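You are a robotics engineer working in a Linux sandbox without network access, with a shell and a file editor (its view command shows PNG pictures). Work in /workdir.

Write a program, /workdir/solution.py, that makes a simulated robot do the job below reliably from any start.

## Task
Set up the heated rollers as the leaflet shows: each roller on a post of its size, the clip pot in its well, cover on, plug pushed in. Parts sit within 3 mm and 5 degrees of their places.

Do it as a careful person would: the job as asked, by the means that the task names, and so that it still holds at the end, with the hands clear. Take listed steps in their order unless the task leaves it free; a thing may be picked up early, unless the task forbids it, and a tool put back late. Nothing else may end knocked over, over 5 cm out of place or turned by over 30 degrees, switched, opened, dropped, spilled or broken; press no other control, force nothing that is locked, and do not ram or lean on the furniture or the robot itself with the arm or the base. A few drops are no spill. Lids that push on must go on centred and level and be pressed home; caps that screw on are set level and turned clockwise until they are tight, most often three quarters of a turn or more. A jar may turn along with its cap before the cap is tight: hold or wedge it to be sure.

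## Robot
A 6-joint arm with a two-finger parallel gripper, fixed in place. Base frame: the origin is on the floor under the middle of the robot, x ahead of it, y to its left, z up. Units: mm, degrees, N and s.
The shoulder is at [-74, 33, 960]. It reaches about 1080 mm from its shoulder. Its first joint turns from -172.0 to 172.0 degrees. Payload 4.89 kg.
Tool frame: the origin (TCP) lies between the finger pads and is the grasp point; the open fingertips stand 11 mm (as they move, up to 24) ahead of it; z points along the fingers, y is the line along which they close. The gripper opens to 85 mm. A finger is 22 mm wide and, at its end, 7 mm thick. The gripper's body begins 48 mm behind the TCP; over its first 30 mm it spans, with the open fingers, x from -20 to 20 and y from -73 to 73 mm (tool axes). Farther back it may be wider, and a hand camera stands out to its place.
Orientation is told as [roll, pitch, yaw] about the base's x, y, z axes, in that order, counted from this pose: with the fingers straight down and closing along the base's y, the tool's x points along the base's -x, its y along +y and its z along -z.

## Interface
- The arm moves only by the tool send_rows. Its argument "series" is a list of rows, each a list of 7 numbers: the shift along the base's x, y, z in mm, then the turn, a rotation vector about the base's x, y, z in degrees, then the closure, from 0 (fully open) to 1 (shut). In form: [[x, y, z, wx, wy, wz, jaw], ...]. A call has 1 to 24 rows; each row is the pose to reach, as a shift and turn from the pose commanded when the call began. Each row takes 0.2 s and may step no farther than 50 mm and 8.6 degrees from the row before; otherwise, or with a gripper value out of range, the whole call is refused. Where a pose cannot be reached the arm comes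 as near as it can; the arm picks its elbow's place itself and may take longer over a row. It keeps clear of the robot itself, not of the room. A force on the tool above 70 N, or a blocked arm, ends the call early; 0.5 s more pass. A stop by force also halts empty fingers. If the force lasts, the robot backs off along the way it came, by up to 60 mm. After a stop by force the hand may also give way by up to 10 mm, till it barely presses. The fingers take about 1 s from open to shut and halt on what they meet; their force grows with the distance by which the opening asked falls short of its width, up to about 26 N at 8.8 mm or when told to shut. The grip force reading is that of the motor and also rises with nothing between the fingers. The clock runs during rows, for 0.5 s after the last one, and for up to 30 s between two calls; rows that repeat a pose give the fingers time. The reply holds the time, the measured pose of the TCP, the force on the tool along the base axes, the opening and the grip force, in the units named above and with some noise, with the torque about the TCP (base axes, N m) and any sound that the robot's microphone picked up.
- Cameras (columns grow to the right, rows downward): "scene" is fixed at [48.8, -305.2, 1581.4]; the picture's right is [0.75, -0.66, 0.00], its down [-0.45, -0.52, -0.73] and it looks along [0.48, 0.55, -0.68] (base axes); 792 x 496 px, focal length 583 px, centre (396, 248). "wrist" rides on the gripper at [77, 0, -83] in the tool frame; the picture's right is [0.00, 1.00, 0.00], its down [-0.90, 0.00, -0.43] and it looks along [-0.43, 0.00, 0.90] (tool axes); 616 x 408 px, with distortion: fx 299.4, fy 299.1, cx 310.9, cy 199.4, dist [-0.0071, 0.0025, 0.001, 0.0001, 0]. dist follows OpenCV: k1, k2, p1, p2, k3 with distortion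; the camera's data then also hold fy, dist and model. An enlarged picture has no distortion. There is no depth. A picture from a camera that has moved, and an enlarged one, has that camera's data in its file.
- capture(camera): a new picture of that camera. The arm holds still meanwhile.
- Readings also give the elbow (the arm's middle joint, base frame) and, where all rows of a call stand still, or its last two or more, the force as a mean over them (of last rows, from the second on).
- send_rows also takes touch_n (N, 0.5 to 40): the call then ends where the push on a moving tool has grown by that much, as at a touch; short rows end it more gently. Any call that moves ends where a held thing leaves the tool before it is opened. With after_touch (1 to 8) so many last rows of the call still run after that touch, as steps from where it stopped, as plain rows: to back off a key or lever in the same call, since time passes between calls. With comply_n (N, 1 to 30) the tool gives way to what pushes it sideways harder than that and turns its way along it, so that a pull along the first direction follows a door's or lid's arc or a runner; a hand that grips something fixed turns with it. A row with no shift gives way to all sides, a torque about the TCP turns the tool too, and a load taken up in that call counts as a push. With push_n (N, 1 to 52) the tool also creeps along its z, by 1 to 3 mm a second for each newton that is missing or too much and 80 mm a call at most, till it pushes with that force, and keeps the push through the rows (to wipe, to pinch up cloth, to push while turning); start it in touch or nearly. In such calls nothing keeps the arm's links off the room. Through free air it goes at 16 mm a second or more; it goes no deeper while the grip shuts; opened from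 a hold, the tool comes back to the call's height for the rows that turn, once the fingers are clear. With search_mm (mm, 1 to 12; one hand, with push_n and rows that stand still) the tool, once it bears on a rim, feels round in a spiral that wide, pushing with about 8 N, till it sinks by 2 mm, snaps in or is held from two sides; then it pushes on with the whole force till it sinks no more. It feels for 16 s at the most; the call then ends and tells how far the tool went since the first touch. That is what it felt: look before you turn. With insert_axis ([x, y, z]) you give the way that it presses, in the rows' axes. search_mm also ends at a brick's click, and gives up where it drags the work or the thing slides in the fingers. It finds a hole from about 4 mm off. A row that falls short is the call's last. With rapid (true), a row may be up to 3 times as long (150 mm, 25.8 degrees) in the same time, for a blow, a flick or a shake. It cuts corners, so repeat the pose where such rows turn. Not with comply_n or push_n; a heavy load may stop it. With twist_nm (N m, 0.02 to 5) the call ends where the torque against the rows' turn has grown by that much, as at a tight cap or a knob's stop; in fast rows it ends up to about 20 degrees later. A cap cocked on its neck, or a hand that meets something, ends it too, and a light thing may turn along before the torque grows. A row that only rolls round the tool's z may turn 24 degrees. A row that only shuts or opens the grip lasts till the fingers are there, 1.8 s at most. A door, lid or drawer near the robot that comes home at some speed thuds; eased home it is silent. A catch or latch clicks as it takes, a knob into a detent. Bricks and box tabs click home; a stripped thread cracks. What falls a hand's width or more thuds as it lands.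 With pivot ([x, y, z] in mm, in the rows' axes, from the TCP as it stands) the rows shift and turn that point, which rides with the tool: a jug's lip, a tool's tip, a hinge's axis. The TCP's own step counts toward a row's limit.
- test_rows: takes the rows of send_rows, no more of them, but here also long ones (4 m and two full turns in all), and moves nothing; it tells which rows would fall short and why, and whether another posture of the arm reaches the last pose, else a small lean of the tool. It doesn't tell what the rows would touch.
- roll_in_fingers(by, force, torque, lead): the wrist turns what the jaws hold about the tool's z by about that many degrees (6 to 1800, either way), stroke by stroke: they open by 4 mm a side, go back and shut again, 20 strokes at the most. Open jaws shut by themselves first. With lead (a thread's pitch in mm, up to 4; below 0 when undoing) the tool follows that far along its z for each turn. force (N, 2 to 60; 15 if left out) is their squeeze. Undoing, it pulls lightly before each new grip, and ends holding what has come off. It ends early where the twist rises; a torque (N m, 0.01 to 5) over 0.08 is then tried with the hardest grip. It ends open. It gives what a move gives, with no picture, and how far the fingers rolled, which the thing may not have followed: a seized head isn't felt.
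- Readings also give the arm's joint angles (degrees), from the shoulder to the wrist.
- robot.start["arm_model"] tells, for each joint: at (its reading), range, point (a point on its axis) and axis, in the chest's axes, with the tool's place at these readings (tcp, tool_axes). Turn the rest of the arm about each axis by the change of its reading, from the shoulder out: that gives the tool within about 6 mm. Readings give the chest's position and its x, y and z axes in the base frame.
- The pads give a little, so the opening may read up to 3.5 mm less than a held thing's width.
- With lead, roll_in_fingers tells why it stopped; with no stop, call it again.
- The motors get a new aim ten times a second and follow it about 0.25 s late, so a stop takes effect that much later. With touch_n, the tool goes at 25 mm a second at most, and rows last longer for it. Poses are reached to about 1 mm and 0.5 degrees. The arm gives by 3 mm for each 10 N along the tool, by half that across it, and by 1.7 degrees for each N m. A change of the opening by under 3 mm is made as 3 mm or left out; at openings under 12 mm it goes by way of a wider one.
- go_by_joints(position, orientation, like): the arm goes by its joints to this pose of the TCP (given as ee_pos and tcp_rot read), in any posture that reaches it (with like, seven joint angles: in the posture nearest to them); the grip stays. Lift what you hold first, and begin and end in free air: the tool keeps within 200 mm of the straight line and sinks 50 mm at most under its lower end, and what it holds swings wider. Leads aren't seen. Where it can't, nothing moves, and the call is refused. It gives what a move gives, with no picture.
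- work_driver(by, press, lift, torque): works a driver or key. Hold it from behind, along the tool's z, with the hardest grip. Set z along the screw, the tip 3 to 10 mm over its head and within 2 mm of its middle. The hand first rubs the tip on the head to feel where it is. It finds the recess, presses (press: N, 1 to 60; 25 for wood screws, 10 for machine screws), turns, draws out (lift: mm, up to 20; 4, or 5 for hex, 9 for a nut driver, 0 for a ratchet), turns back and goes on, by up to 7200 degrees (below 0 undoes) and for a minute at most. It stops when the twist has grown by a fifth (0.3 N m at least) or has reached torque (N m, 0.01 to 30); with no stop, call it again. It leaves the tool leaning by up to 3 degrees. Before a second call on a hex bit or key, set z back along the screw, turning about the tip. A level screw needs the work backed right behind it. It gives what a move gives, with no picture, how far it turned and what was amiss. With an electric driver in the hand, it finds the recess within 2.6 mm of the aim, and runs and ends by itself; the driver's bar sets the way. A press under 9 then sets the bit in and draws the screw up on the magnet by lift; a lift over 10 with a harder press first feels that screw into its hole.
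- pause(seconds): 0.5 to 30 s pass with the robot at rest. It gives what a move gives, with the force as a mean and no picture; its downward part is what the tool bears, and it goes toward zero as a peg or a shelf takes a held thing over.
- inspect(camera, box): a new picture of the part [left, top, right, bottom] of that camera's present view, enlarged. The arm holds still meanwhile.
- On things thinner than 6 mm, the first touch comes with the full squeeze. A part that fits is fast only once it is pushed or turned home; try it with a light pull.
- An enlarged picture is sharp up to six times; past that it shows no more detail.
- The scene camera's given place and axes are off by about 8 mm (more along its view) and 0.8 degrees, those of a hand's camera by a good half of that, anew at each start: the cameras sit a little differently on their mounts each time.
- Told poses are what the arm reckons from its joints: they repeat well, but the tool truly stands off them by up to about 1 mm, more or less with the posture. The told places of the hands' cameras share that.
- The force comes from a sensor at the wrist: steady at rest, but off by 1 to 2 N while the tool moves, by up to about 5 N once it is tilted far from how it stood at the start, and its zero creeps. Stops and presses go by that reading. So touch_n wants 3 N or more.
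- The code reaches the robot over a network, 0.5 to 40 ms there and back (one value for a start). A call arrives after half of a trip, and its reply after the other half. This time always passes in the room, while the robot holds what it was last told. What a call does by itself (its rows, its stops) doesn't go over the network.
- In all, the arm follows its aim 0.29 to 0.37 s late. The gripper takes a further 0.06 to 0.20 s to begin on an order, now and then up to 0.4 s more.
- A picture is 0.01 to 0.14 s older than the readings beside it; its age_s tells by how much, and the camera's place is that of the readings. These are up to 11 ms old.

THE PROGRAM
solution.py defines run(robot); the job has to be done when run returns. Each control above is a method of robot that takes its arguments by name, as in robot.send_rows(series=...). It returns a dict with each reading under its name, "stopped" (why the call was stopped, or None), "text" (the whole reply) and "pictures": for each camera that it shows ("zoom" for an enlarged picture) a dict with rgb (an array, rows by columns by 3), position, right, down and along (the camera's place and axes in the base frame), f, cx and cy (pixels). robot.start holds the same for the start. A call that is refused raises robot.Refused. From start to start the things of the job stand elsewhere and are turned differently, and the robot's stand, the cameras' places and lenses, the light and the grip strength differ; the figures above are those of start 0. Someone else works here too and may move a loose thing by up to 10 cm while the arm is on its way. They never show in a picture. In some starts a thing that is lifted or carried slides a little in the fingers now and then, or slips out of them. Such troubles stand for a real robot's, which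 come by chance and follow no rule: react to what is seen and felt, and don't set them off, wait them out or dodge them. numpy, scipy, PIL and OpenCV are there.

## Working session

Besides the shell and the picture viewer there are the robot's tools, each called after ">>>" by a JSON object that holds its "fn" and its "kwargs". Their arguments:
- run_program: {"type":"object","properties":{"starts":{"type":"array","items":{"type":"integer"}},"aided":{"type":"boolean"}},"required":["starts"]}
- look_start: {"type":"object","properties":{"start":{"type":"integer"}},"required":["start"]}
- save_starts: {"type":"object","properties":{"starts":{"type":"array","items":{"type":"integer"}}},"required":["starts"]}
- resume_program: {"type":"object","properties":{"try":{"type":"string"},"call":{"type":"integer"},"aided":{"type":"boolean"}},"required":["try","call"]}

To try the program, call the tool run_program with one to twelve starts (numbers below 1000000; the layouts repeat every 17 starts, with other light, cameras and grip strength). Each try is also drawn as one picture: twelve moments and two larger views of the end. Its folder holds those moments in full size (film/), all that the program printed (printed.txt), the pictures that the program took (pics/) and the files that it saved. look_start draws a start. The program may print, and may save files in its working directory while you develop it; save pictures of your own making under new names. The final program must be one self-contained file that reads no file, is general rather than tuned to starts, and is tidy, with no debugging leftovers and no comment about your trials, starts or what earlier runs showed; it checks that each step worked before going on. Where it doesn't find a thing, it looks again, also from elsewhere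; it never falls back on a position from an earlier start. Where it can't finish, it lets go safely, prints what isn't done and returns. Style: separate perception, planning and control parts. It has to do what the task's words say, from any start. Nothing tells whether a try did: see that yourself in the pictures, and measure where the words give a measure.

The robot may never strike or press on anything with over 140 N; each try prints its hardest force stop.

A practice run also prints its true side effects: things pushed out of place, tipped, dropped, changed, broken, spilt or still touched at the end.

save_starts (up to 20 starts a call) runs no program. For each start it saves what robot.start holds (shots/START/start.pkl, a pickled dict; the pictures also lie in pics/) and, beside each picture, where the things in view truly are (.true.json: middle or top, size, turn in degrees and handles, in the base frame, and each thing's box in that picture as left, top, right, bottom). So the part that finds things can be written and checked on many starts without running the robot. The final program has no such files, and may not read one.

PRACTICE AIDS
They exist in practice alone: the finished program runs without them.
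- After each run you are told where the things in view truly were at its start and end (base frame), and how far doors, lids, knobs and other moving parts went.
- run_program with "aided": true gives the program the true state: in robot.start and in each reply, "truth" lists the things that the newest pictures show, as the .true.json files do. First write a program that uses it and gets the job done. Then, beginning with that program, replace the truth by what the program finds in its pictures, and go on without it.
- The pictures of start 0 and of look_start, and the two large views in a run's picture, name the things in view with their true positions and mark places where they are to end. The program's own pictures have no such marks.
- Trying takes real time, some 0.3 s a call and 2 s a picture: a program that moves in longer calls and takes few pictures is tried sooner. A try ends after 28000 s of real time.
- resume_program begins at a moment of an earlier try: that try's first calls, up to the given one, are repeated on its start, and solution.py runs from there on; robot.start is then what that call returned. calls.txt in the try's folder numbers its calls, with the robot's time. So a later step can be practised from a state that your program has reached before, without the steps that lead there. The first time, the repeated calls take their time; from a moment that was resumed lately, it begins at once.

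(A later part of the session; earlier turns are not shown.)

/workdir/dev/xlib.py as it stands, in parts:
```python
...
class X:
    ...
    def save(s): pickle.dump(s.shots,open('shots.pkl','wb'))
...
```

>>> {"fn": "run_program", "kwargs": {"starts": [2040,2047,2054,2056,2049,2051,2052,2048,2044,2050,2053,2055], "aided": false}}

```text
start 2040: the program ran to its end; ended at 523 s after 297 calls; force stops 0; side effects: none; picture: runs/030_start2040/film.png
truly, at the start (base frame, mm): large hair roller middle [594.0, 748.0, 779.0], turned 125.0 degrees; large hair roller middle [632.0, 658.0, 779.0], turned -90.0 degrees; large hair roller middle [500.0, 591.0, 779.0], turned -90.0 degrees; large hair roller middle [583.0, 577.0, 779.0], turned 86.0 degrees; medium hair roller middle [380.0, 695.0, 771.0], turned -53.0 degrees; medium hair roller middle [572.0, 509.0, 779.0], turned 31.0 degrees; medium hair roller middle [645.0, 512.0, 779.0], turned -155.0 degrees; medium hair roller middle [566.0, 658.0, 779.0], turned -90.0 degrees; small hair roller middle [500.0, 658.0, 779.0], turned -90.0 degrees; small hair roller middle [510.0, 497.0, 779.0], turned 36.0 degrees; small hair roller middle [769.0, 667.0, 752.0], turned 89.0 degrees; small hair roller middle [632.0, 591.0, 779.0], turned -90.0 degrees; clip pot middle [708.0, 521.0, 778.0], turned -90.0 degrees; roller cover middle [561.0, -45.0, 791.0], turned 2.0 degrees; heater plug middle [704.0, 90.0, 748.0], turned 90.0 degrees
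truly, at the end (base frame, mm): large hair roller middle [601.0, 423.0, 829.0], turned 95.0 degrees; large hair roller middle [601.0, 367.0, 829.0], turned -120.0 degrees; large hair roller middle [601.0, 312.0, 829.0], turned -120.0 degrees; large hair roller middle [601.0, 256.0, 829.0], turned 71.0 degrees; medium hair roller middle [552.0, 367.0, 829.0], turned -83.0 degrees; medium hair roller middle [552.0, 423.0, 829.0], turned 16.0 degrees; medium hair roller middle [552.0, 311.0, 829.0], turned -170.0 degrees; medium hair roller middle [552.0, 256.0, 829.0], turned -90.0 degrees; small hair roller middle [507.0, 368.0, 829.0], turned -106.0 degrees; small hair roller middle [507.0, 311.0, 829.0], turned 20.0 degrees; small hair roller middle [507.0, 423.0, 829.0], turned 74.0 degrees; small hair roller middle [507.0, 255.0, 829.0], turned -105.0 degrees; clip pot middle [555.0, 203.0, 820.0], turned -120.0 degrees; roller cover middle [555.0, 311.0, 841.0], turned -90.0 degrees; heater plug middle [585.0, 156.0, 764.0], turned 1.0 degrees; roller heater middle [555.0, 310.0, 793.0], turned -90.0 degrees
Looking again: the fingers did not close on the large roller.
Done: rollers and pot seated, cover on, plug in.

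start 2047: the program ran to its end; ended at 529 s after 291 calls; force stops 0; side effects: none; picture: runs/030_start2047/film.png
truly, at the start (base frame, mm): large hair roller middle [669.0, -72.0, 779.0], turned -143.0 degrees; large hair roller middle [682.0, -141.0, 779.0], turned -90.0 degrees; large hair roller middle [538.0, -195.0, 779.0], turned 103.0 degrees; large hair roller middle [616.0, -208.0, 779.0], turned -90.0 degrees; medium hair roller middle [467.0, -105.0, 771.0], turned 61.0 degrees; medium hair roller middle [603.0, -322.0, 776.0], turned -85.0 degrees; medium hair roller middle [707.0, -292.0, 779.0], turned -173.0 degrees; medium hair roller middle [600.0, -262.0, 779.0], turned -9.0 degrees; small hair roller middle [610.0, -153.0, 779.0], turned -50.0 degrees; small hair roller middle [530.0, -276.0, 779.0], turned -3.0 degrees; small hair roller middle [749.0, -50.0, 779.0], turned 172.0 degrees; small hair roller middle [559.0, -326.0, 775.0], turned -103.0 degrees; clip pot middle [750.0, -200.0, 778.0], turned 65.0 degrees; roller cover middle [671.0, -838.0, 791.0], turned 178.0 degrees; heater plug middle [754.0, -710.0, 748.0], turned 90.0 degrees; roller board middle [655.0, -175.0, 744.0], turned -90.0 degrees
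truly, at the end (base frame, mm): large hair roller middle [651.0, -545.0, 829.0], turned -157.0 degrees; large hair roller middle [651.0, -432.0, 829.0], turned -120.0 degrees; large hair roller middle [651.0, -488.0, 829.0], turned 89.0 degrees; large hair roller middle [651.0, -376.0, 829.0], turned -75.0 degrees; medium hair roller middle [602.0, -488.0, 829.0], turned 46.0 degrees; medium hair roller middle [602.0, -377.0, 829.0], turned -102.0 degrees; medium hair roller middle [602.0, -544.0, 829.0], turned -172.0 degrees; medium hair roller middle [603.0, -433.0, 829.0], turned -24.0 degrees; small hair roller middle [558.0, -545.0, 829.0], turned -80.0 degrees; small hair roller middle [558.0, -489.0, 829.0], turned -18.0 degrees; small hair roller middle [558.0, -433.0, 829.0], turned 127.0 degrees; small hair roller middle [557.0, -377.0, 829.0], turned -43.0 degrees; clip pot middle [605.0, -598.0, 820.0], turned 21.0 degrees; roller cover middle [605.0, -490.0, 841.0], turned 90.0 degrees; heater plug middle [635.0, -643.0, 764.0], turned 1.0 degrees; roller heater middle [605.0, -490.0, 793.0], turned -90.0 degrees
Done: rollers and pot seated, cover on, plug in.

start 2054: the program ran to its end; ended at 633 s after 340 calls; force stops 0; side effects: none; picture: runs/030_start2054/film.png
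truly, at the start (base frame, mm): large hair roller middle [784.0, 750.0, 758.0], turned -3.0 degrees; large hair roller middle [726.0, 592.0, 779.0], turned -2.0 degrees; large hair roller middle [600.0, 541.0, 779.0], turned -90.0 degrees; large hair roller middle [666.0, 541.0, 779.0], turned -90.0 degrees; medium hair roller middle [534.0, 680.0, 756.0], turned 88.0 degrees; medium hair roller middle [662.0, 428.0, 777.0], turned -6.0 degrees; medium hair roller middle [747.0, 447.0, 779.0], turned -133.0 degrees; medium hair roller middle [666.0, 608.0, 779.0], turned -90.0 degrees; small hair roller middle [606.0, 599.0, 779.0], turned 44.0 degrees; small hair roller middle [600.0, 474.0, 779.0], turned -90.0 degrees; small hair roller middle [717.0, 747.0, 752.0], turned 3.0 degrees; small hair roller middle [732.0, 541.0, 779.0], turned -90.0 degrees; clip pot middle [807.0, 569.0, 778.0], turned -95.0 degrees; roller cover middle [612.0, -79.0, 791.0], turned -71.0 degrees; heater plug middle [804.0, 40.0, 748.0], turned 90.0 degrees
truly, at the end (base frame, mm): large hair roller middle [701.0, 373.0, 829.0], turned -5.0 degrees; large hair roller middle [701.0, 318.0, 829.0], turned -2.0 degrees; large hair roller middle [701.0, 261.0, 829.0], turned -105.0 degrees; large hair roller middle [701.0, 205.0, 829.0], turned -90.0 degrees; medium hair roller middle [652.0, 261.0, 829.0], turned -39.0 degrees; medium hair roller middle [652.0, 373.0, 829.0], turned 53.0 degrees; medium hair roller middle [652.0, 317.0, 829.0], turned -133.0 degrees; medium hair roller middle [652.0, 205.0, 829.0], turned -90.0 degrees; small hair roller middle [607.0, 205.0, 829.0], turned 14.0 degrees; small hair roller middle [607.0, 318.0, 829.0], turned -105.0 degrees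; small hair roller middle [607.0, 374.0, 829.0], turned 13.0 degrees; small hair roller middle [607.0, 261.0, 829.0], turned -105.0 degrees; clip pot middle [655.0, 152.0, 820.0], turned -169.0 degrees; roller cover middle [655.0, 261.0, 841.0], turned 90.0 degrees; heater plug middle [685.0, 106.0, 764.0], turned 1.0 degrees; roller heater middle [655.0, 260.0, 793.0], turned -90.0 degrees
Done: rollers and pot seated, cover on, plug in.

start 2056: the program ran to its end; ended at 635 s after 337 calls; force stops 0; side effects: none; picture: runs/030_start2056/film.png
truly, at the start (base frame, mm): large hair roller middle [528.0, 847.0, 758.0], turned 5.0 degrees; large hair roller middle [616.0, 704.0, 779.0], turned 176.0 degrees; large hair roller middle [440.0, 620.0, 758.0], turned -98.0 degrees; large hair roller middle [566.0, 641.0, 779.0], turned -90.0 degrees; medium hair roller middle [418.0, 775.0, 771.0], turned 70.0 degrees; medium hair roller middle [566.0, 574.0, 779.0], turned -90.0 degrees; medium hair roller middle [632.0, 574.0, 779.0], turned -90.0 degrees; medium hair roller middle [551.0, 707.0, 779.0], turned 163.0 degrees; small hair roller middle [500.0, 708.0, 779.0], turned -90.0 degrees; small hair roller middle [503.0, 546.0, 779.0], turned -62.0 degrees; small hair roller middle [694.0, 500.0, 752.0], turned 178.0 degrees; small hair roller middle [650.0, 642.0, 779.0], turned 93.0 degrees; clip pot middle [720.0, 729.0, 778.0], turned -70.0 degrees; roller cover middle [571.0, -38.0, 791.0], turned -5.0 degrees; heater plug middle [704.0, 140.0, 748.0], turned 90.0 degrees; roller heater middle [555.0, 360.0, 793.0], turned -90.0 degrees
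truly, at the end (base frame, mm): large hair roller middle [601.0, 473.0, 829.0], turned 138.0 degrees; large hair roller middle [601.0, 362.0, 829.0], turned 147.0 degrees; large hair roller middle [601.0, 417.0, 829.0], turned 157.0 degrees; large hair roller middle [601.0, 306.0, 829.0], turned -90.0 degrees; medium hair roller middle [552.0, 361.0, 829.0], turned 41.0 degrees; medium hair roller middle [552.0, 417.0, 829.0], turned -105.0 degrees; medium hair roller middle [552.0, 305.0, 829.0], turned -105.0 degrees; medium hair roller middle [552.0, 473.0, 829.0], turned 148.0 degrees; small hair roller middle [507.0, 305.0, 829.0], turned -120.0 degrees; small hair roller middle [507.0, 361.0, 829.0], turned -77.0 degrees; small hair roller middle [507.0, 473.0, 829.0], turned -16.0 degrees; small hair roller middle [507.0, 417.0, 829.0], turned 78.0 degrees; clip pot middle [554.0, 252.0, 820.0], turned -142.0 degrees; roller cover middle [555.0, 360.0, 841.0], turned 90.0 degrees; heater plug middle [585.0, 207.0, 764.0], turned 1.0 degrees; roller heater middle [555.0, 360.0, 793.0], turned -90.0 degrees
Done: rollers and pot seated, cover on, plug in.

start 2049: the program ran to its end; ended at 468 s after 270 calls; force stops 0; side effects: none; picture: runs/030_start2049/film.png
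truly, at the start (base frame, mm): large hair roller middle [765.0, 442.0, 779.0], turned -163.0 degrees; large hair roller middle [708.0, 353.0, 779.0], turned 164.0 degrees; large hair roller middle [540.0, 294.0, 779.0], turned 44.0 degrees; large hair roller middle [616.0, 292.0, 779.0], turned -90.0 degrees; medium hair roller middle [371.0, 409.0, 771.0], turned 56.0 degrees; medium hair roller middle [616.0, 225.0, 779.0], turned -90.0 degrees; medium hair roller middle [692.0, 212.0, 779.0], turned 21.0 degrees; medium hair roller middle [616.0, 359.0, 779.0], turned -90.0 degrees; small hair roller middle [550.0, 359.0, 779.0], turned -90.0 degrees; small hair roller middle [550.0, 225.0, 779.0], turned -90.0 degrees; small hair roller middle [681.0, 497.0, 752.0], turned 1.0 degrees; small hair roller middle [667.0, 277.0, 779.0], turned 149.0 degrees; clip pot middle [546.0, 458.0, 778.0], turned -176.0 degrees; roller cover middle [607.0, -377.0, 791.0], turned 12.0 degrees; heater plug middle [754.0, -210.0, 748.0], turned 90.0 degrees; roller board middle [655.0, 325.0, 744.0], turned -90.0 degrees
truly, at the end (base frame, mm): large hair roller middle [651.0, 68.0, 829.0], turned 168.0 degrees; large hair roller middle [651.0, 123.0, 829.0], turned 135.0 degrees; large hair roller middle [651.0, 11.0, 829.0], turned 14.0 degrees; large hair roller middle [651.0, -45.0, 829.0], turned -90.0 degrees; medium hair roller middle [602.0, 123.0, 829.0], turned 11.0 degrees; medium hair roller middle [602.0, 67.0, 829.0], turned -105.0 degrees; medium hair roller middle [602.0, 11.0, 829.0], turned -10.0 degrees; medium hair roller middle [602.0, -45.0, 829.0], turned -90.0 degrees; small hair roller middle [557.0, -45.0, 829.0], turned -119.0 degrees; small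 hair roller middle [557.0, 67.0, 829.0], turned -105.0 degrees; small hair roller middle [557.0, 124.0, 829.0], turned -44.0 degrees; small hair roller middle [557.0, 11.0, 829.0], turned 119.0 degrees; clip pot middle [605.0, -98.0, 820.0], turned 124.0 degrees; roller cover middle [605.0, 10.0, 841.0], turned 90.0 degrees; heater plug middle [635.0, -143.0, 764.0], turned 0.0 degrees; roller heater middle [605.0, 10.0, 793.0], turned -90.0 degrees
Looking again: the fingers did not close on the medium roller.
Done: rollers and pot seated, cover on, plug in.

start 2051: the program ran to its end; ended at 476 s after 281 calls; force stops 0; side effects: none; picture: runs/030_start2051/film.png
truly, at the start (base frame, mm): large hair roller middle [732.0, 534.0, 779.0], turned -37.0 degrees; large hair roller middle [632.0, 558.0, 779.0], turned -90.0 degrees; large hair roller middle [500.0, 491.0, 779.0], turned -90.0 degrees; large hair roller middle [566.0, 491.0, 779.0], turned -90.0 degrees; medium hair roller middle [500.0, 625.0, 779.0], turned -90.0 degrees; medium hair roller middle [566.0, 424.0, 779.0], turned -90.0 degrees; medium hair roller middle [632.0, 424.0, 779.0], turned -90.0 degrees; medium hair roller middle [566.0, 558.0, 779.0], turned -90.0 degrees; small hair roller middle [500.0, 558.0, 779.0], turned -90.0 degrees; small hair roller middle [506.0, 442.0, 779.0], turned -10.0 degrees; small hair roller middle [660.0, 698.0, 752.0], turned -177.0 degrees; small hair roller middle [632.0, 491.0, 779.0], turned -90.0 degrees; clip pot middle [696.0, 405.0, 778.0], turned -102.0 degrees; roller cover middle [543.0, -189.0, 791.0], turned 3.0 degrees; heater plug middle [704.0, -10.0, 748.0], turned 90.0 degrees
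truly, at the end (base frame, mm): large hair roller middle [601.0, 156.0, 829.0], turned -36.0 degrees; large hair roller middle [601.0, 211.0, 829.0], turned -120.0 degrees; large hair roller middle [601.0, 324.0, 829.0], turned -91.0 degrees; large hair roller middle [601.0, 268.0, 829.0], turned -120.0 degrees; medium hair roller middle [552.0, 267.0, 829.0], turned -120.0 degrees; medium hair roller middle [552.0, 155.0, 829.0], turned -90.0 degrees; medium hair roller middle [552.0, 211.0, 829.0], turned -120.0 degrees; medium hair roller middle [552.0, 323.0, 829.0], turned -120.0 degrees; small hair roller middle [507.0, 211.0, 829.0], turned -120.0 degrees; small hair roller middle [507.0, 267.0, 829.0], turned -25.0 degrees; small hair roller middle [508.0, 323.0, 829.0], turned -140.0 degrees; small hair roller middle [507.0, 155.0, 829.0], turned -105.0 degrees; clip pot middle [556.0, 102.0, 820.0], turned -132.0 degrees; roller cover middle [555.0, 211.0, 841.0], turned 90.0 degrees; heater plug middle [585.0, 57.0, 764.0], turned 0.0 degrees; roller heater middle [555.0, 210.0, 793.0], turned -90.0 degrees
Done: rollers and pot seated, cover on, plug in.

start 2052: the program ran to its end; ended at 438 s after 265 calls; force stops 0; side effects: none; picture: runs/030_start2052/film.png
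truly, at the start (base frame, mm): large hair roller middle [283.0, 692.0, 779.0], turned 12.0 degrees; large hair roller middle [370.0, 665.0, 779.0], turned -45.0 degrees; large hair roller middle [304.0, 559.0, 779.0], turned 23.0 degrees; large hair roller middle [383.0, 566.0, 779.0], turned 39.0 degrees; medium hair roller middle [221.0, 630.0, 779.0], turned 27.0 degrees; medium hair roller middle [454.0, 581.0, 779.0], turned -143.0 degrees; medium hair roller middle [499.0, 537.0, 776.0], turned -151.0 degrees; medium hair roller middle [324.0, 618.0, 779.0], turned -45.0 degrees; small hair roller middle [409.0, 495.0, 779.0], turned 116.0 degrees; small hair roller middle [341.0, 427.0, 752.0], turned -41.0 degrees; small hair roller middle [409.0, 697.0, 779.0], turned -94.0 degrees; small hair roller middle [419.0, 640.0, 779.0], turned 63.0 degrees; clip pot middle [371.0, 782.0, 778.0], turned -54.0 degrees; roller cover middle [780.0, 90.0, 791.0], turned -141.0 degrees; heater plug middle [823.0, 314.0, 748.0], turned 135.0 degrees; roller board middle [375.0, 622.0, 744.0], turned -45.0 degrees
truly, at the end (base frame, mm): large hair roller middle [554.0, 437.0, 829.0], turned -15.0 degrees; large hair roller middle [593.0, 398.0, 829.0], turned -75.0 degrees; large hair roller middle [634.0, 358.0, 829.0], turned 8.0 degrees; large hair roller middle [514.0, 477.0, 829.0], turned 25.0 degrees; medium hair roller middle [519.0, 402.0, 829.0], turned -3.0 degrees; medium hair roller middle [599.0, 324.0, 829.0], turned -143.0 degrees; medium hair roller middle [481.0, 442.0, 829.0], turned -69.0 degrees; medium hair roller middle [559.0, 363.0, 829.0], turned -90.0 degrees; small hair roller middle [487.0, 370.0, 829.0], turned 101.0 degrees; small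 hair roller middle [448.0, 410.0, 829.0], turned 74.0 degrees; small hair roller middle [528.0, 331.0, 829.0], turned -124.0 degrees; small hair roller middle [567.0, 292.0, 829.0], turned 48.0 degrees; clip pot middle [638.0, 288.0, 820.0], turned -128.0 degrees; roller cover middle [562.0, 364.0, 841.0], turned 135.0 degrees; heater plug middle [692.0, 277.0, 764.0], turned 45.0 degrees; roller heater middle [562.0, 364.0, 793.0], turned -45.0 degrees
Done: rollers and pot seated, cover on, plug in.

start 2048: the program ran to its end; ended at 464 s after 278 calls; force stops 0; side effects: none; picture: runs/030_start2048/film.png
truly, at the start (base frame, mm): large hair roller middle [731.0, 533.0, 779.0], turned -30.0 degrees; large hair roller middle [632.0, 559.0, 779.0], turned -90.0 degrees; large hair roller middle [500.0, 492.0, 779.0], turned -90.0 degrees; large hair roller middle [566.0, 492.0, 779.0], turned -90.0 degrees; medium hair roller middle [435.0, 640.0, 771.0], turned 40.0 degrees; medium hair roller middle [549.0, 400.0, 779.0], turned -22.0 degrees; medium hair roller middle [632.0, 392.0, 779.0], turned -33.0 degrees; medium hair roller middle [566.0, 559.0, 779.0], turned -90.0 degrees; small hair roller middle [499.0, 540.0, 779.0], turned -115.0 degrees; small hair roller middle [490.0, 412.0, 779.0], turned 118.0 degrees; small hair roller middle [709.0, 434.0, 779.0], turned 13.0 degrees; small hair roller middle [632.0, 492.0, 779.0], turned -90.0 degrees; clip pot middle [704.0, 714.0, 762.0], turned 171.0 degrees; roller cover middle [533.0, -126.0, 791.0], turned -97.0 degrees; heater plug middle [704.0, -10.0, 748.0], turned 90.0 degrees; roller heater middle [555.0, 210.0, 793.0], turned -90.0 degrees
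truly, at the end (base frame, mm): large hair roller middle [601.0, 155.0, 829.0], turned -30.0 degrees; large hair roller middle [601.0, 212.0, 829.0], turned -119.0 degrees; large hair roller middle [601.0, 324.0, 829.0], turned -90.0 degrees; large hair roller middle [600.0, 267.0, 829.0], turned -120.0 degrees; medium hair roller middle [551.0, 267.0, 829.0], turned 10.0 degrees; medium hair roller middle [552.0, 156.0, 829.0], turned -21.0 degrees; medium hair roller middle [552.0, 323.0, 829.0], turned -3.0 degrees; medium hair roller middle [552.0, 212.0, 829.0], turned -135.0 degrees; small hair roller middle [506.0, 323.0, 829.0], turned -130.0 degrees; small hair roller middle [506.0, 267.0, 829.0], turned 104.0 degrees; small hair roller middle [507.0, 212.0, 829.0], turned -3.0 degrees; small hair roller middle [507.0, 156.0, 829.0], turned -105.0 degrees; clip pot middle [555.0, 103.0, 820.0], turned -127.0 degrees; roller cover middle [555.0, 210.0, 841.0], turned -90.0 degrees; heater plug middle [585.0, 57.0, 764.0], turned 1.0 degrees; roller heater middle [555.0, 210.0, 793.0], turned -90.0 degrees
Done: rollers and pot seated, cover on, plug in.

start 2044: the program ran to its end; ended at 442 s after 261 calls; force stops 0; side effects: none; picture: runs/030_start2044/film.png
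truly, at the start (base frame, mm): large hair roller middle [653.0, 736.0, 779.0], turned -26.0 degrees; large hair roller middle [632.0, 658.0, 779.0], turned -90.0 degrees; large hair roller middle [502.0, 611.0, 779.0], turned 167.0 degrees; large hair roller middle [566.0, 591.0, 779.0], turned -90.0 degrees; medium hair roller middle [403.0, 707.0, 771.0], turned -69.0 degrees; medium hair roller middle [566.0, 524.0, 779.0], turned -90.0 degrees; medium hair roller middle [632.0, 524.0, 779.0], turned -90.0 degrees; medium hair roller middle [566.0, 658.0, 779.0], turned -90.0 degrees; small hair roller middle [500.0, 659.0, 779.0], turned -90.0 degrees; small hair roller middle [504.0, 498.0, 779.0], turned 56.0 degrees; small hair roller middle [707.0, 728.0, 779.0], turned -5.0 degrees; small hair roller middle [635.0, 609.0, 779.0], turned 77.0 degrees; clip pot middle [770.0, 501.0, 775.0], turned 76.0 degrees; roller cover middle [512.0, -70.0, 791.0], turned 177.0 degrees; heater plug middle [704.0, 90.0, 748.0], turned 90.0 degrees
truly, at the end (base frame, mm): large hair roller middle [601.0, 423.0, 829.0], turned -86.0 degrees; large hair roller middle [601.0, 311.0, 829.0], turned -89.0 degrees; large hair roller middle [601.0, 367.0, 829.0], turned 166.0 degrees; large hair roller middle [601.0, 255.0, 829.0], turned -90.0 degrees; medium hair roller middle [552.0, 367.0, 829.0], turned -98.0 degrees; medium hair roller middle [552.0, 312.0, 829.0], turned -120.0 degrees; medium hair roller middle [552.0, 423.0, 829.0], turned -105.0 degrees; medium hair roller middle [552.0, 255.0, 829.0], turned -90.0 degrees; small hair roller middle [507.0, 311.0, 829.0], turned -120.0 degrees; small hair roller middle [507.0, 255.0, 829.0], turned 41.0 degrees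; small hair roller middle [506.0, 423.0, 829.0], turned -64.0 degrees; small hair roller middle [507.0, 367.0, 829.0], turned 62.0 degrees; clip pot middle [555.0, 202.0, 820.0], turned 24.0 degrees; roller cover middle [554.0, 310.0, 841.0], turned -90.0 degrees; heater plug middle [585.0, 157.0, 764.0], turned 0.0 degrees; roller heater middle [555.0, 310.0, 793.0], turned -90.0 degrees
Done: rollers and pot seated, cover on, plug in.

start 2050: the program ran to its end; ended at 402 s after 249 calls; force stops 0; side effects: none; picture: runs/030_start2050/film.png
truly, at the start (base frame, mm): large hair roller middle [699.0, 701.0, 779.0], turned 16.0 degrees; large hair roller middle [632.0, 659.0, 779.0], turned -90.0 degrees; large hair roller middle [500.0, 592.0, 779.0], turned -90.0 degrees; large hair roller middle [562.0, 611.0, 779.0], turned -91.0 degrees; medium hair roller middle [498.0, 740.0, 779.0], turned 52.0 degrees; medium hair roller middle [576.0, 496.0, 779.0], turned 49.0 degrees; medium hair roller middle [632.0, 525.0, 779.0], turned -90.0 degrees; medium hair roller middle [566.0, 659.0, 779.0], turned -90.0 degrees; small hair roller middle [500.0, 659.0, 779.0], turned -90.0 degrees; small hair roller middle [512.0, 517.0, 779.0], turned 174.0 degrees; small hair roller middle [684.0, 623.0, 779.0], turned 126.0 degrees; small hair roller middle [632.0, 592.0, 779.0], turned -90.0 degrees; clip pot middle [746.0, 474.0, 774.0], turned 180.0 degrees; roller cover middle [502.0, -16.0, 791.0], turned 75.0 degrees; heater plug middle [704.0, 90.0, 748.0], turned 90.0 degrees
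truly, at the end (base frame, mm): large hair roller middle [601.0, 423.0, 829.0], turned -44.0 degrees; large hair roller middle [601.0, 256.0, 829.0], turned -90.0 degrees; large hair roller middle [601.0, 311.0, 829.0], turned -120.0 degrees; large hair roller middle [601.0, 368.0, 829.0], turned -77.0 degrees; medium hair roller middle [552.0, 367.0, 829.0], turned 22.0 degrees; medium hair roller middle [552.0, 423.0, 829.0], turned 64.0 degrees; medium hair roller middle [552.0, 311.0, 829.0], turned -105.0 degrees; medium hair roller middle [552.0, 255.0, 829.0], turned -90.0 degrees; small hair roller middle [507.0, 424.0, 829.0], turned -105.0 degrees; small hair roller middle [507.0, 367.0, 829.0], turned 160.0 degrees; small hair roller middle [507.0, 312.0, 829.0], turned 110.0 degrees; small hair roller middle [507.0, 255.0, 829.0], turned -105.0 degrees; clip pot middle [556.0, 202.0, 820.0], turned -164.0 degrees; roller cover middle [555.0, 310.0, 841.0], turned 90.0 degrees; heater plug middle [585.0, 157.0, 764.0], turned 0.0 degrees; roller heater middle [555.0, 310.0, 793.0], turned -90.0 degrees
Done: rollers and pot seated, cover on, plug in.

start 2053: the program ran to its end; ended at 428 s after 257 calls; force stops 0; side effects: none; picture: runs/030_start2053/film.png
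truly, at the start (base frame, mm): large hair roller middle [783.0, 690.0, 779.0], turned -49.0 degrees; large hair roller middle [682.0, 609.0, 779.0], turned -90.0 degrees; large hair roller middle [550.0, 542.0, 779.0], turned -90.0 degrees; large hair roller middle [616.0, 542.0, 779.0], turned -90.0 degrees; medium hair roller middle [587.0, 677.0, 779.0], turned 69.0 degrees; medium hair roller middle [632.0, 446.0, 779.0], turned 61.0 degrees; medium hair roller middle [696.0, 451.0, 779.0], turned -155.0 degrees; medium hair roller middle [628.0, 600.0, 779.0], turned 44.0 degrees; small hair roller middle [565.0, 604.0, 779.0], turned 37.0 degrees; small hair roller middle [557.0, 423.0, 775.0], turned 96.0 degrees; small hair roller middle [648.0, 709.0, 779.0], turned 137.0 degrees; small hair roller middle [666.0, 506.0, 779.0], turned 155.0 degrees; clip pot middle [763.0, 531.0, 778.0], turned 7.0 degrees; roller cover middle [541.0, -124.0, 791.0], turned 29.0 degrees; heater plug middle [754.0, 40.0, 748.0], turned 90.0 degrees; roller heater middle [605.0, 260.0, 793.0], turned -90.0 degrees
truly, at the end (base frame, mm): large hair roller middle [651.0, 374.0, 829.0], turned -109.0 degrees; large hair roller middle [651.0, 206.0, 829.0], turned -105.0 degrees; large hair roller middle [651.0, 262.0, 829.0], turned -120.0 degrees; large hair roller middle [651.0, 317.0, 829.0], turned -89.0 degrees; medium hair roller middle [602.0, 317.0, 829.0], turned 40.0 degrees; medium hair roller middle [602.0, 374.0, 829.0], turned 76.0 degrees; medium hair roller middle [602.0, 261.0, 829.0], turned -169.0 degrees; medium hair roller middle [602.0, 206.0, 829.0], turned 44.0 degrees; small hair roller middle [556.0, 205.0, 829.0], turned 21.0 degrees; small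 hair roller middle [556.0, 373.0, 829.0], turned 157.0 degrees; small hair roller middle [556.0, 317.0, 829.0], turned 122.0 degrees; small hair roller middle [557.0, 261.0, 829.0], turned 140.0 degrees; clip pot middle [605.0, 153.0, 820.0], turned -23.0 degrees; roller cover middle [606.0, 261.0, 841.0], turned 90.0 degrees; heater plug middle [635.0, 107.0, 764.0], turned 1.0 degrees; roller heater middle [605.0, 260.0, 793.0], turned -90.0 degrees
Done: rollers and pot seated, cover on, plug in.

start 2055: the program ran to its end; ended at 473 s after 273 calls; force stops 0; side effects: none; picture: runs/030_start2055/film.png
truly, at the start (base frame, mm): large hair roller middle [687.0, 795.0, 779.0], turned -22.0 degrees; large hair roller middle [673.0, 709.0, 779.0], turned -87.0 degrees; large hair roller middle [545.0, 634.0, 779.0], turned -87.0 degrees; large hair roller middle [611.0, 638.0, 779.0], turned -87.0 degrees; medium hair roller middle [417.0, 775.0, 771.0], turned -146.0 degrees; medium hair roller middle [614.0, 571.0, 779.0], turned -87.0 degrees; medium hair roller middle [669.0, 578.0, 779.0], turned 107.0 degrees; medium hair roller middle [607.0, 705.0, 779.0], turned -87.0 degrees; small hair roller middle [541.0, 701.0, 779.0], turned -87.0 degrees; small hair roller middle [557.0, 579.0, 779.0], turned 178.0 degrees; small hair roller middle [769.0, 679.0, 779.0], turned 85.0 degrees; small hair roller middle [677.0, 642.0, 779.0], turned -87.0 degrees; clip pot middle [781.0, 566.0, 778.0], turned -28.0 degrees; roller cover middle [604.0, -20.0, 791.0], turned -22.0 degrees; heater plug middle [754.0, 140.0, 748.0], turned 90.0 degrees
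truly, at the end (base frame, mm): large hair roller middle [651.0, 473.0, 829.0], turned -23.0 degrees; large hair roller middle [651.0, 417.0, 829.0], turned -131.0 degrees; large hair roller middle [651.0, 305.0, 829.0], turned -147.0 degrees; large hair roller middle [651.0, 361.0, 829.0], turned -117.0 degrees; medium hair roller middle [602.0, 361.0, 829.0], turned -176.0 degrees; medium hair roller middle [602.0, 417.0, 829.0], turned -105.0 degrees; medium hair roller middle [602.0, 473.0, 829.0], turned 92.0 degrees; medium hair roller middle [602.0, 305.0, 829.0], turned -117.0 degrees; small hair roller middle [557.0, 305.0, 829.0], turned -117.0 degrees; small hair roller middle [557.0, 417.0, 829.0], turned 163.0 degrees; small hair roller middle [557.0, 473.0, 829.0], turned 85.0 degrees; small hair roller middle [557.0, 361.0, 829.0], turned -102.0 degrees; clip pot middle [605.0, 252.0, 820.0], turned -13.0 degrees; roller cover middle [605.0, 361.0, 841.0], turned 90.0 degrees; heater plug middle [636.0, 206.0, 764.0], turned 3.0 degrees; roller heater middle [605.0, 360.0, 793.0], turned -90.0 degrees
Done: rollers and pot seated, cover on, plug in.
```

```bash
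cd /workdir && python3 - <<'EOF'
from PIL import Image, ImageDraw
import glob
ds=sorted(glob.glob('runs/030_start*'))
W,H=380,238
sh=Image.new('RGB',(W*4,H*3))
for i,d in enumerate(ds):
    im=Image.open(sorted(glob.glob(d+'/film/*.png'))[-1]).convert('RGB').resize((W,H),Image.LANCZOS); ImageDraw.Draw(im).text((4,4),d[-4:],fill='red')
    sh.paste(im,((i%4)*W,(i//4)*H))
sh.save('/tmp/ends030.png')
EOF
cmp solution.py runs/030_start2055/solution.py && echo same; for s in 2040 2049; do ls runs/030_start$s/pics/*wrist.png | sed 's#.*/##; s#_wrist.png##' | head -34 | tr '\n' ' '; echo; done
```

```text
same
000 003 006 010 012 015 017 020 024 032 038 040 048 054 057 063 069 072 080 083 085 089 093 099 104 108 115 121 123 130 136 138 145 151 
000 003 006 010 012 015 017 020 024 032 038 041 047 054 056 064 071 073 079 085 089 097 100 102 104 108 115 121 123 129 135 137 143 149 
```

View /tmp/ends030.png

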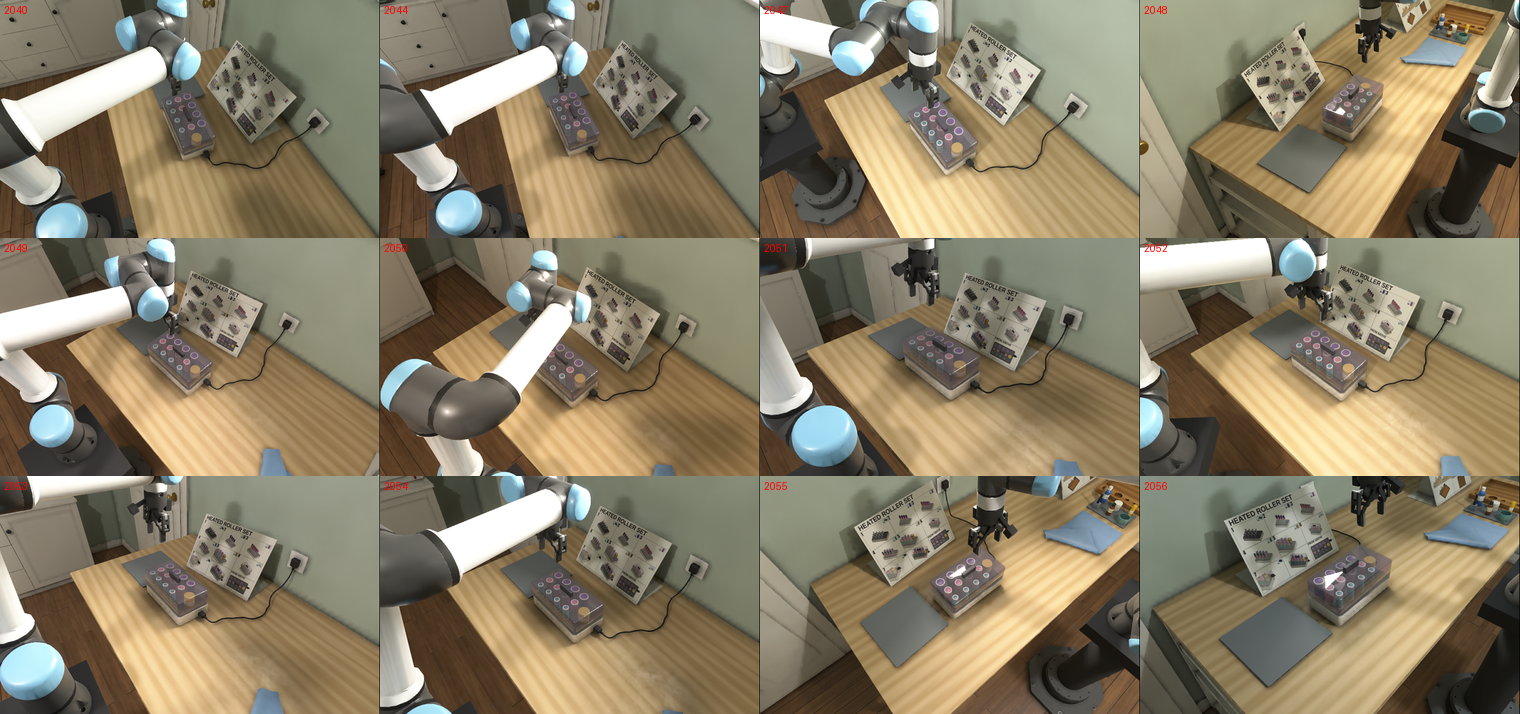

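```bash
cd /workdir && python3 - <<'EOF'
from PIL import Image, ImageDraw
rows=[('2040',['020','072','083','085']),('2049',['020','089','100','102'])]
W,H=400,265
sh=Image.new('RGB',(W*4,H*2))
for r,(s,ids) in enumerate(rows):
    for i,k in enumerate(ids):
        im=Image.open(f'runs/030_start{s}/pics/{k}_wrist.png').convert('RGB').resize((W,H)); ImageDraw.Draw(im).text((4,4),s+' '+k,fill='red'); sh.paste(im,(i*W,r*H))
sh.save('/tmp/a.png')
EOF
```

```text
(no output)
```

View /tmp/a.png

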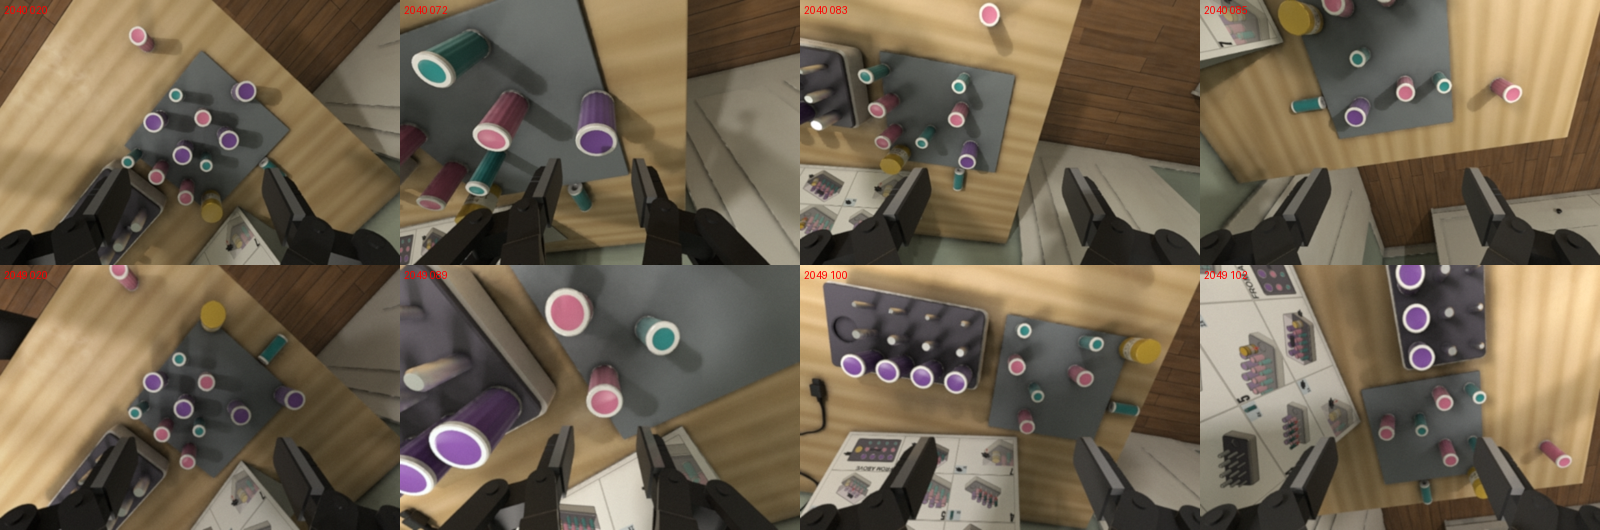

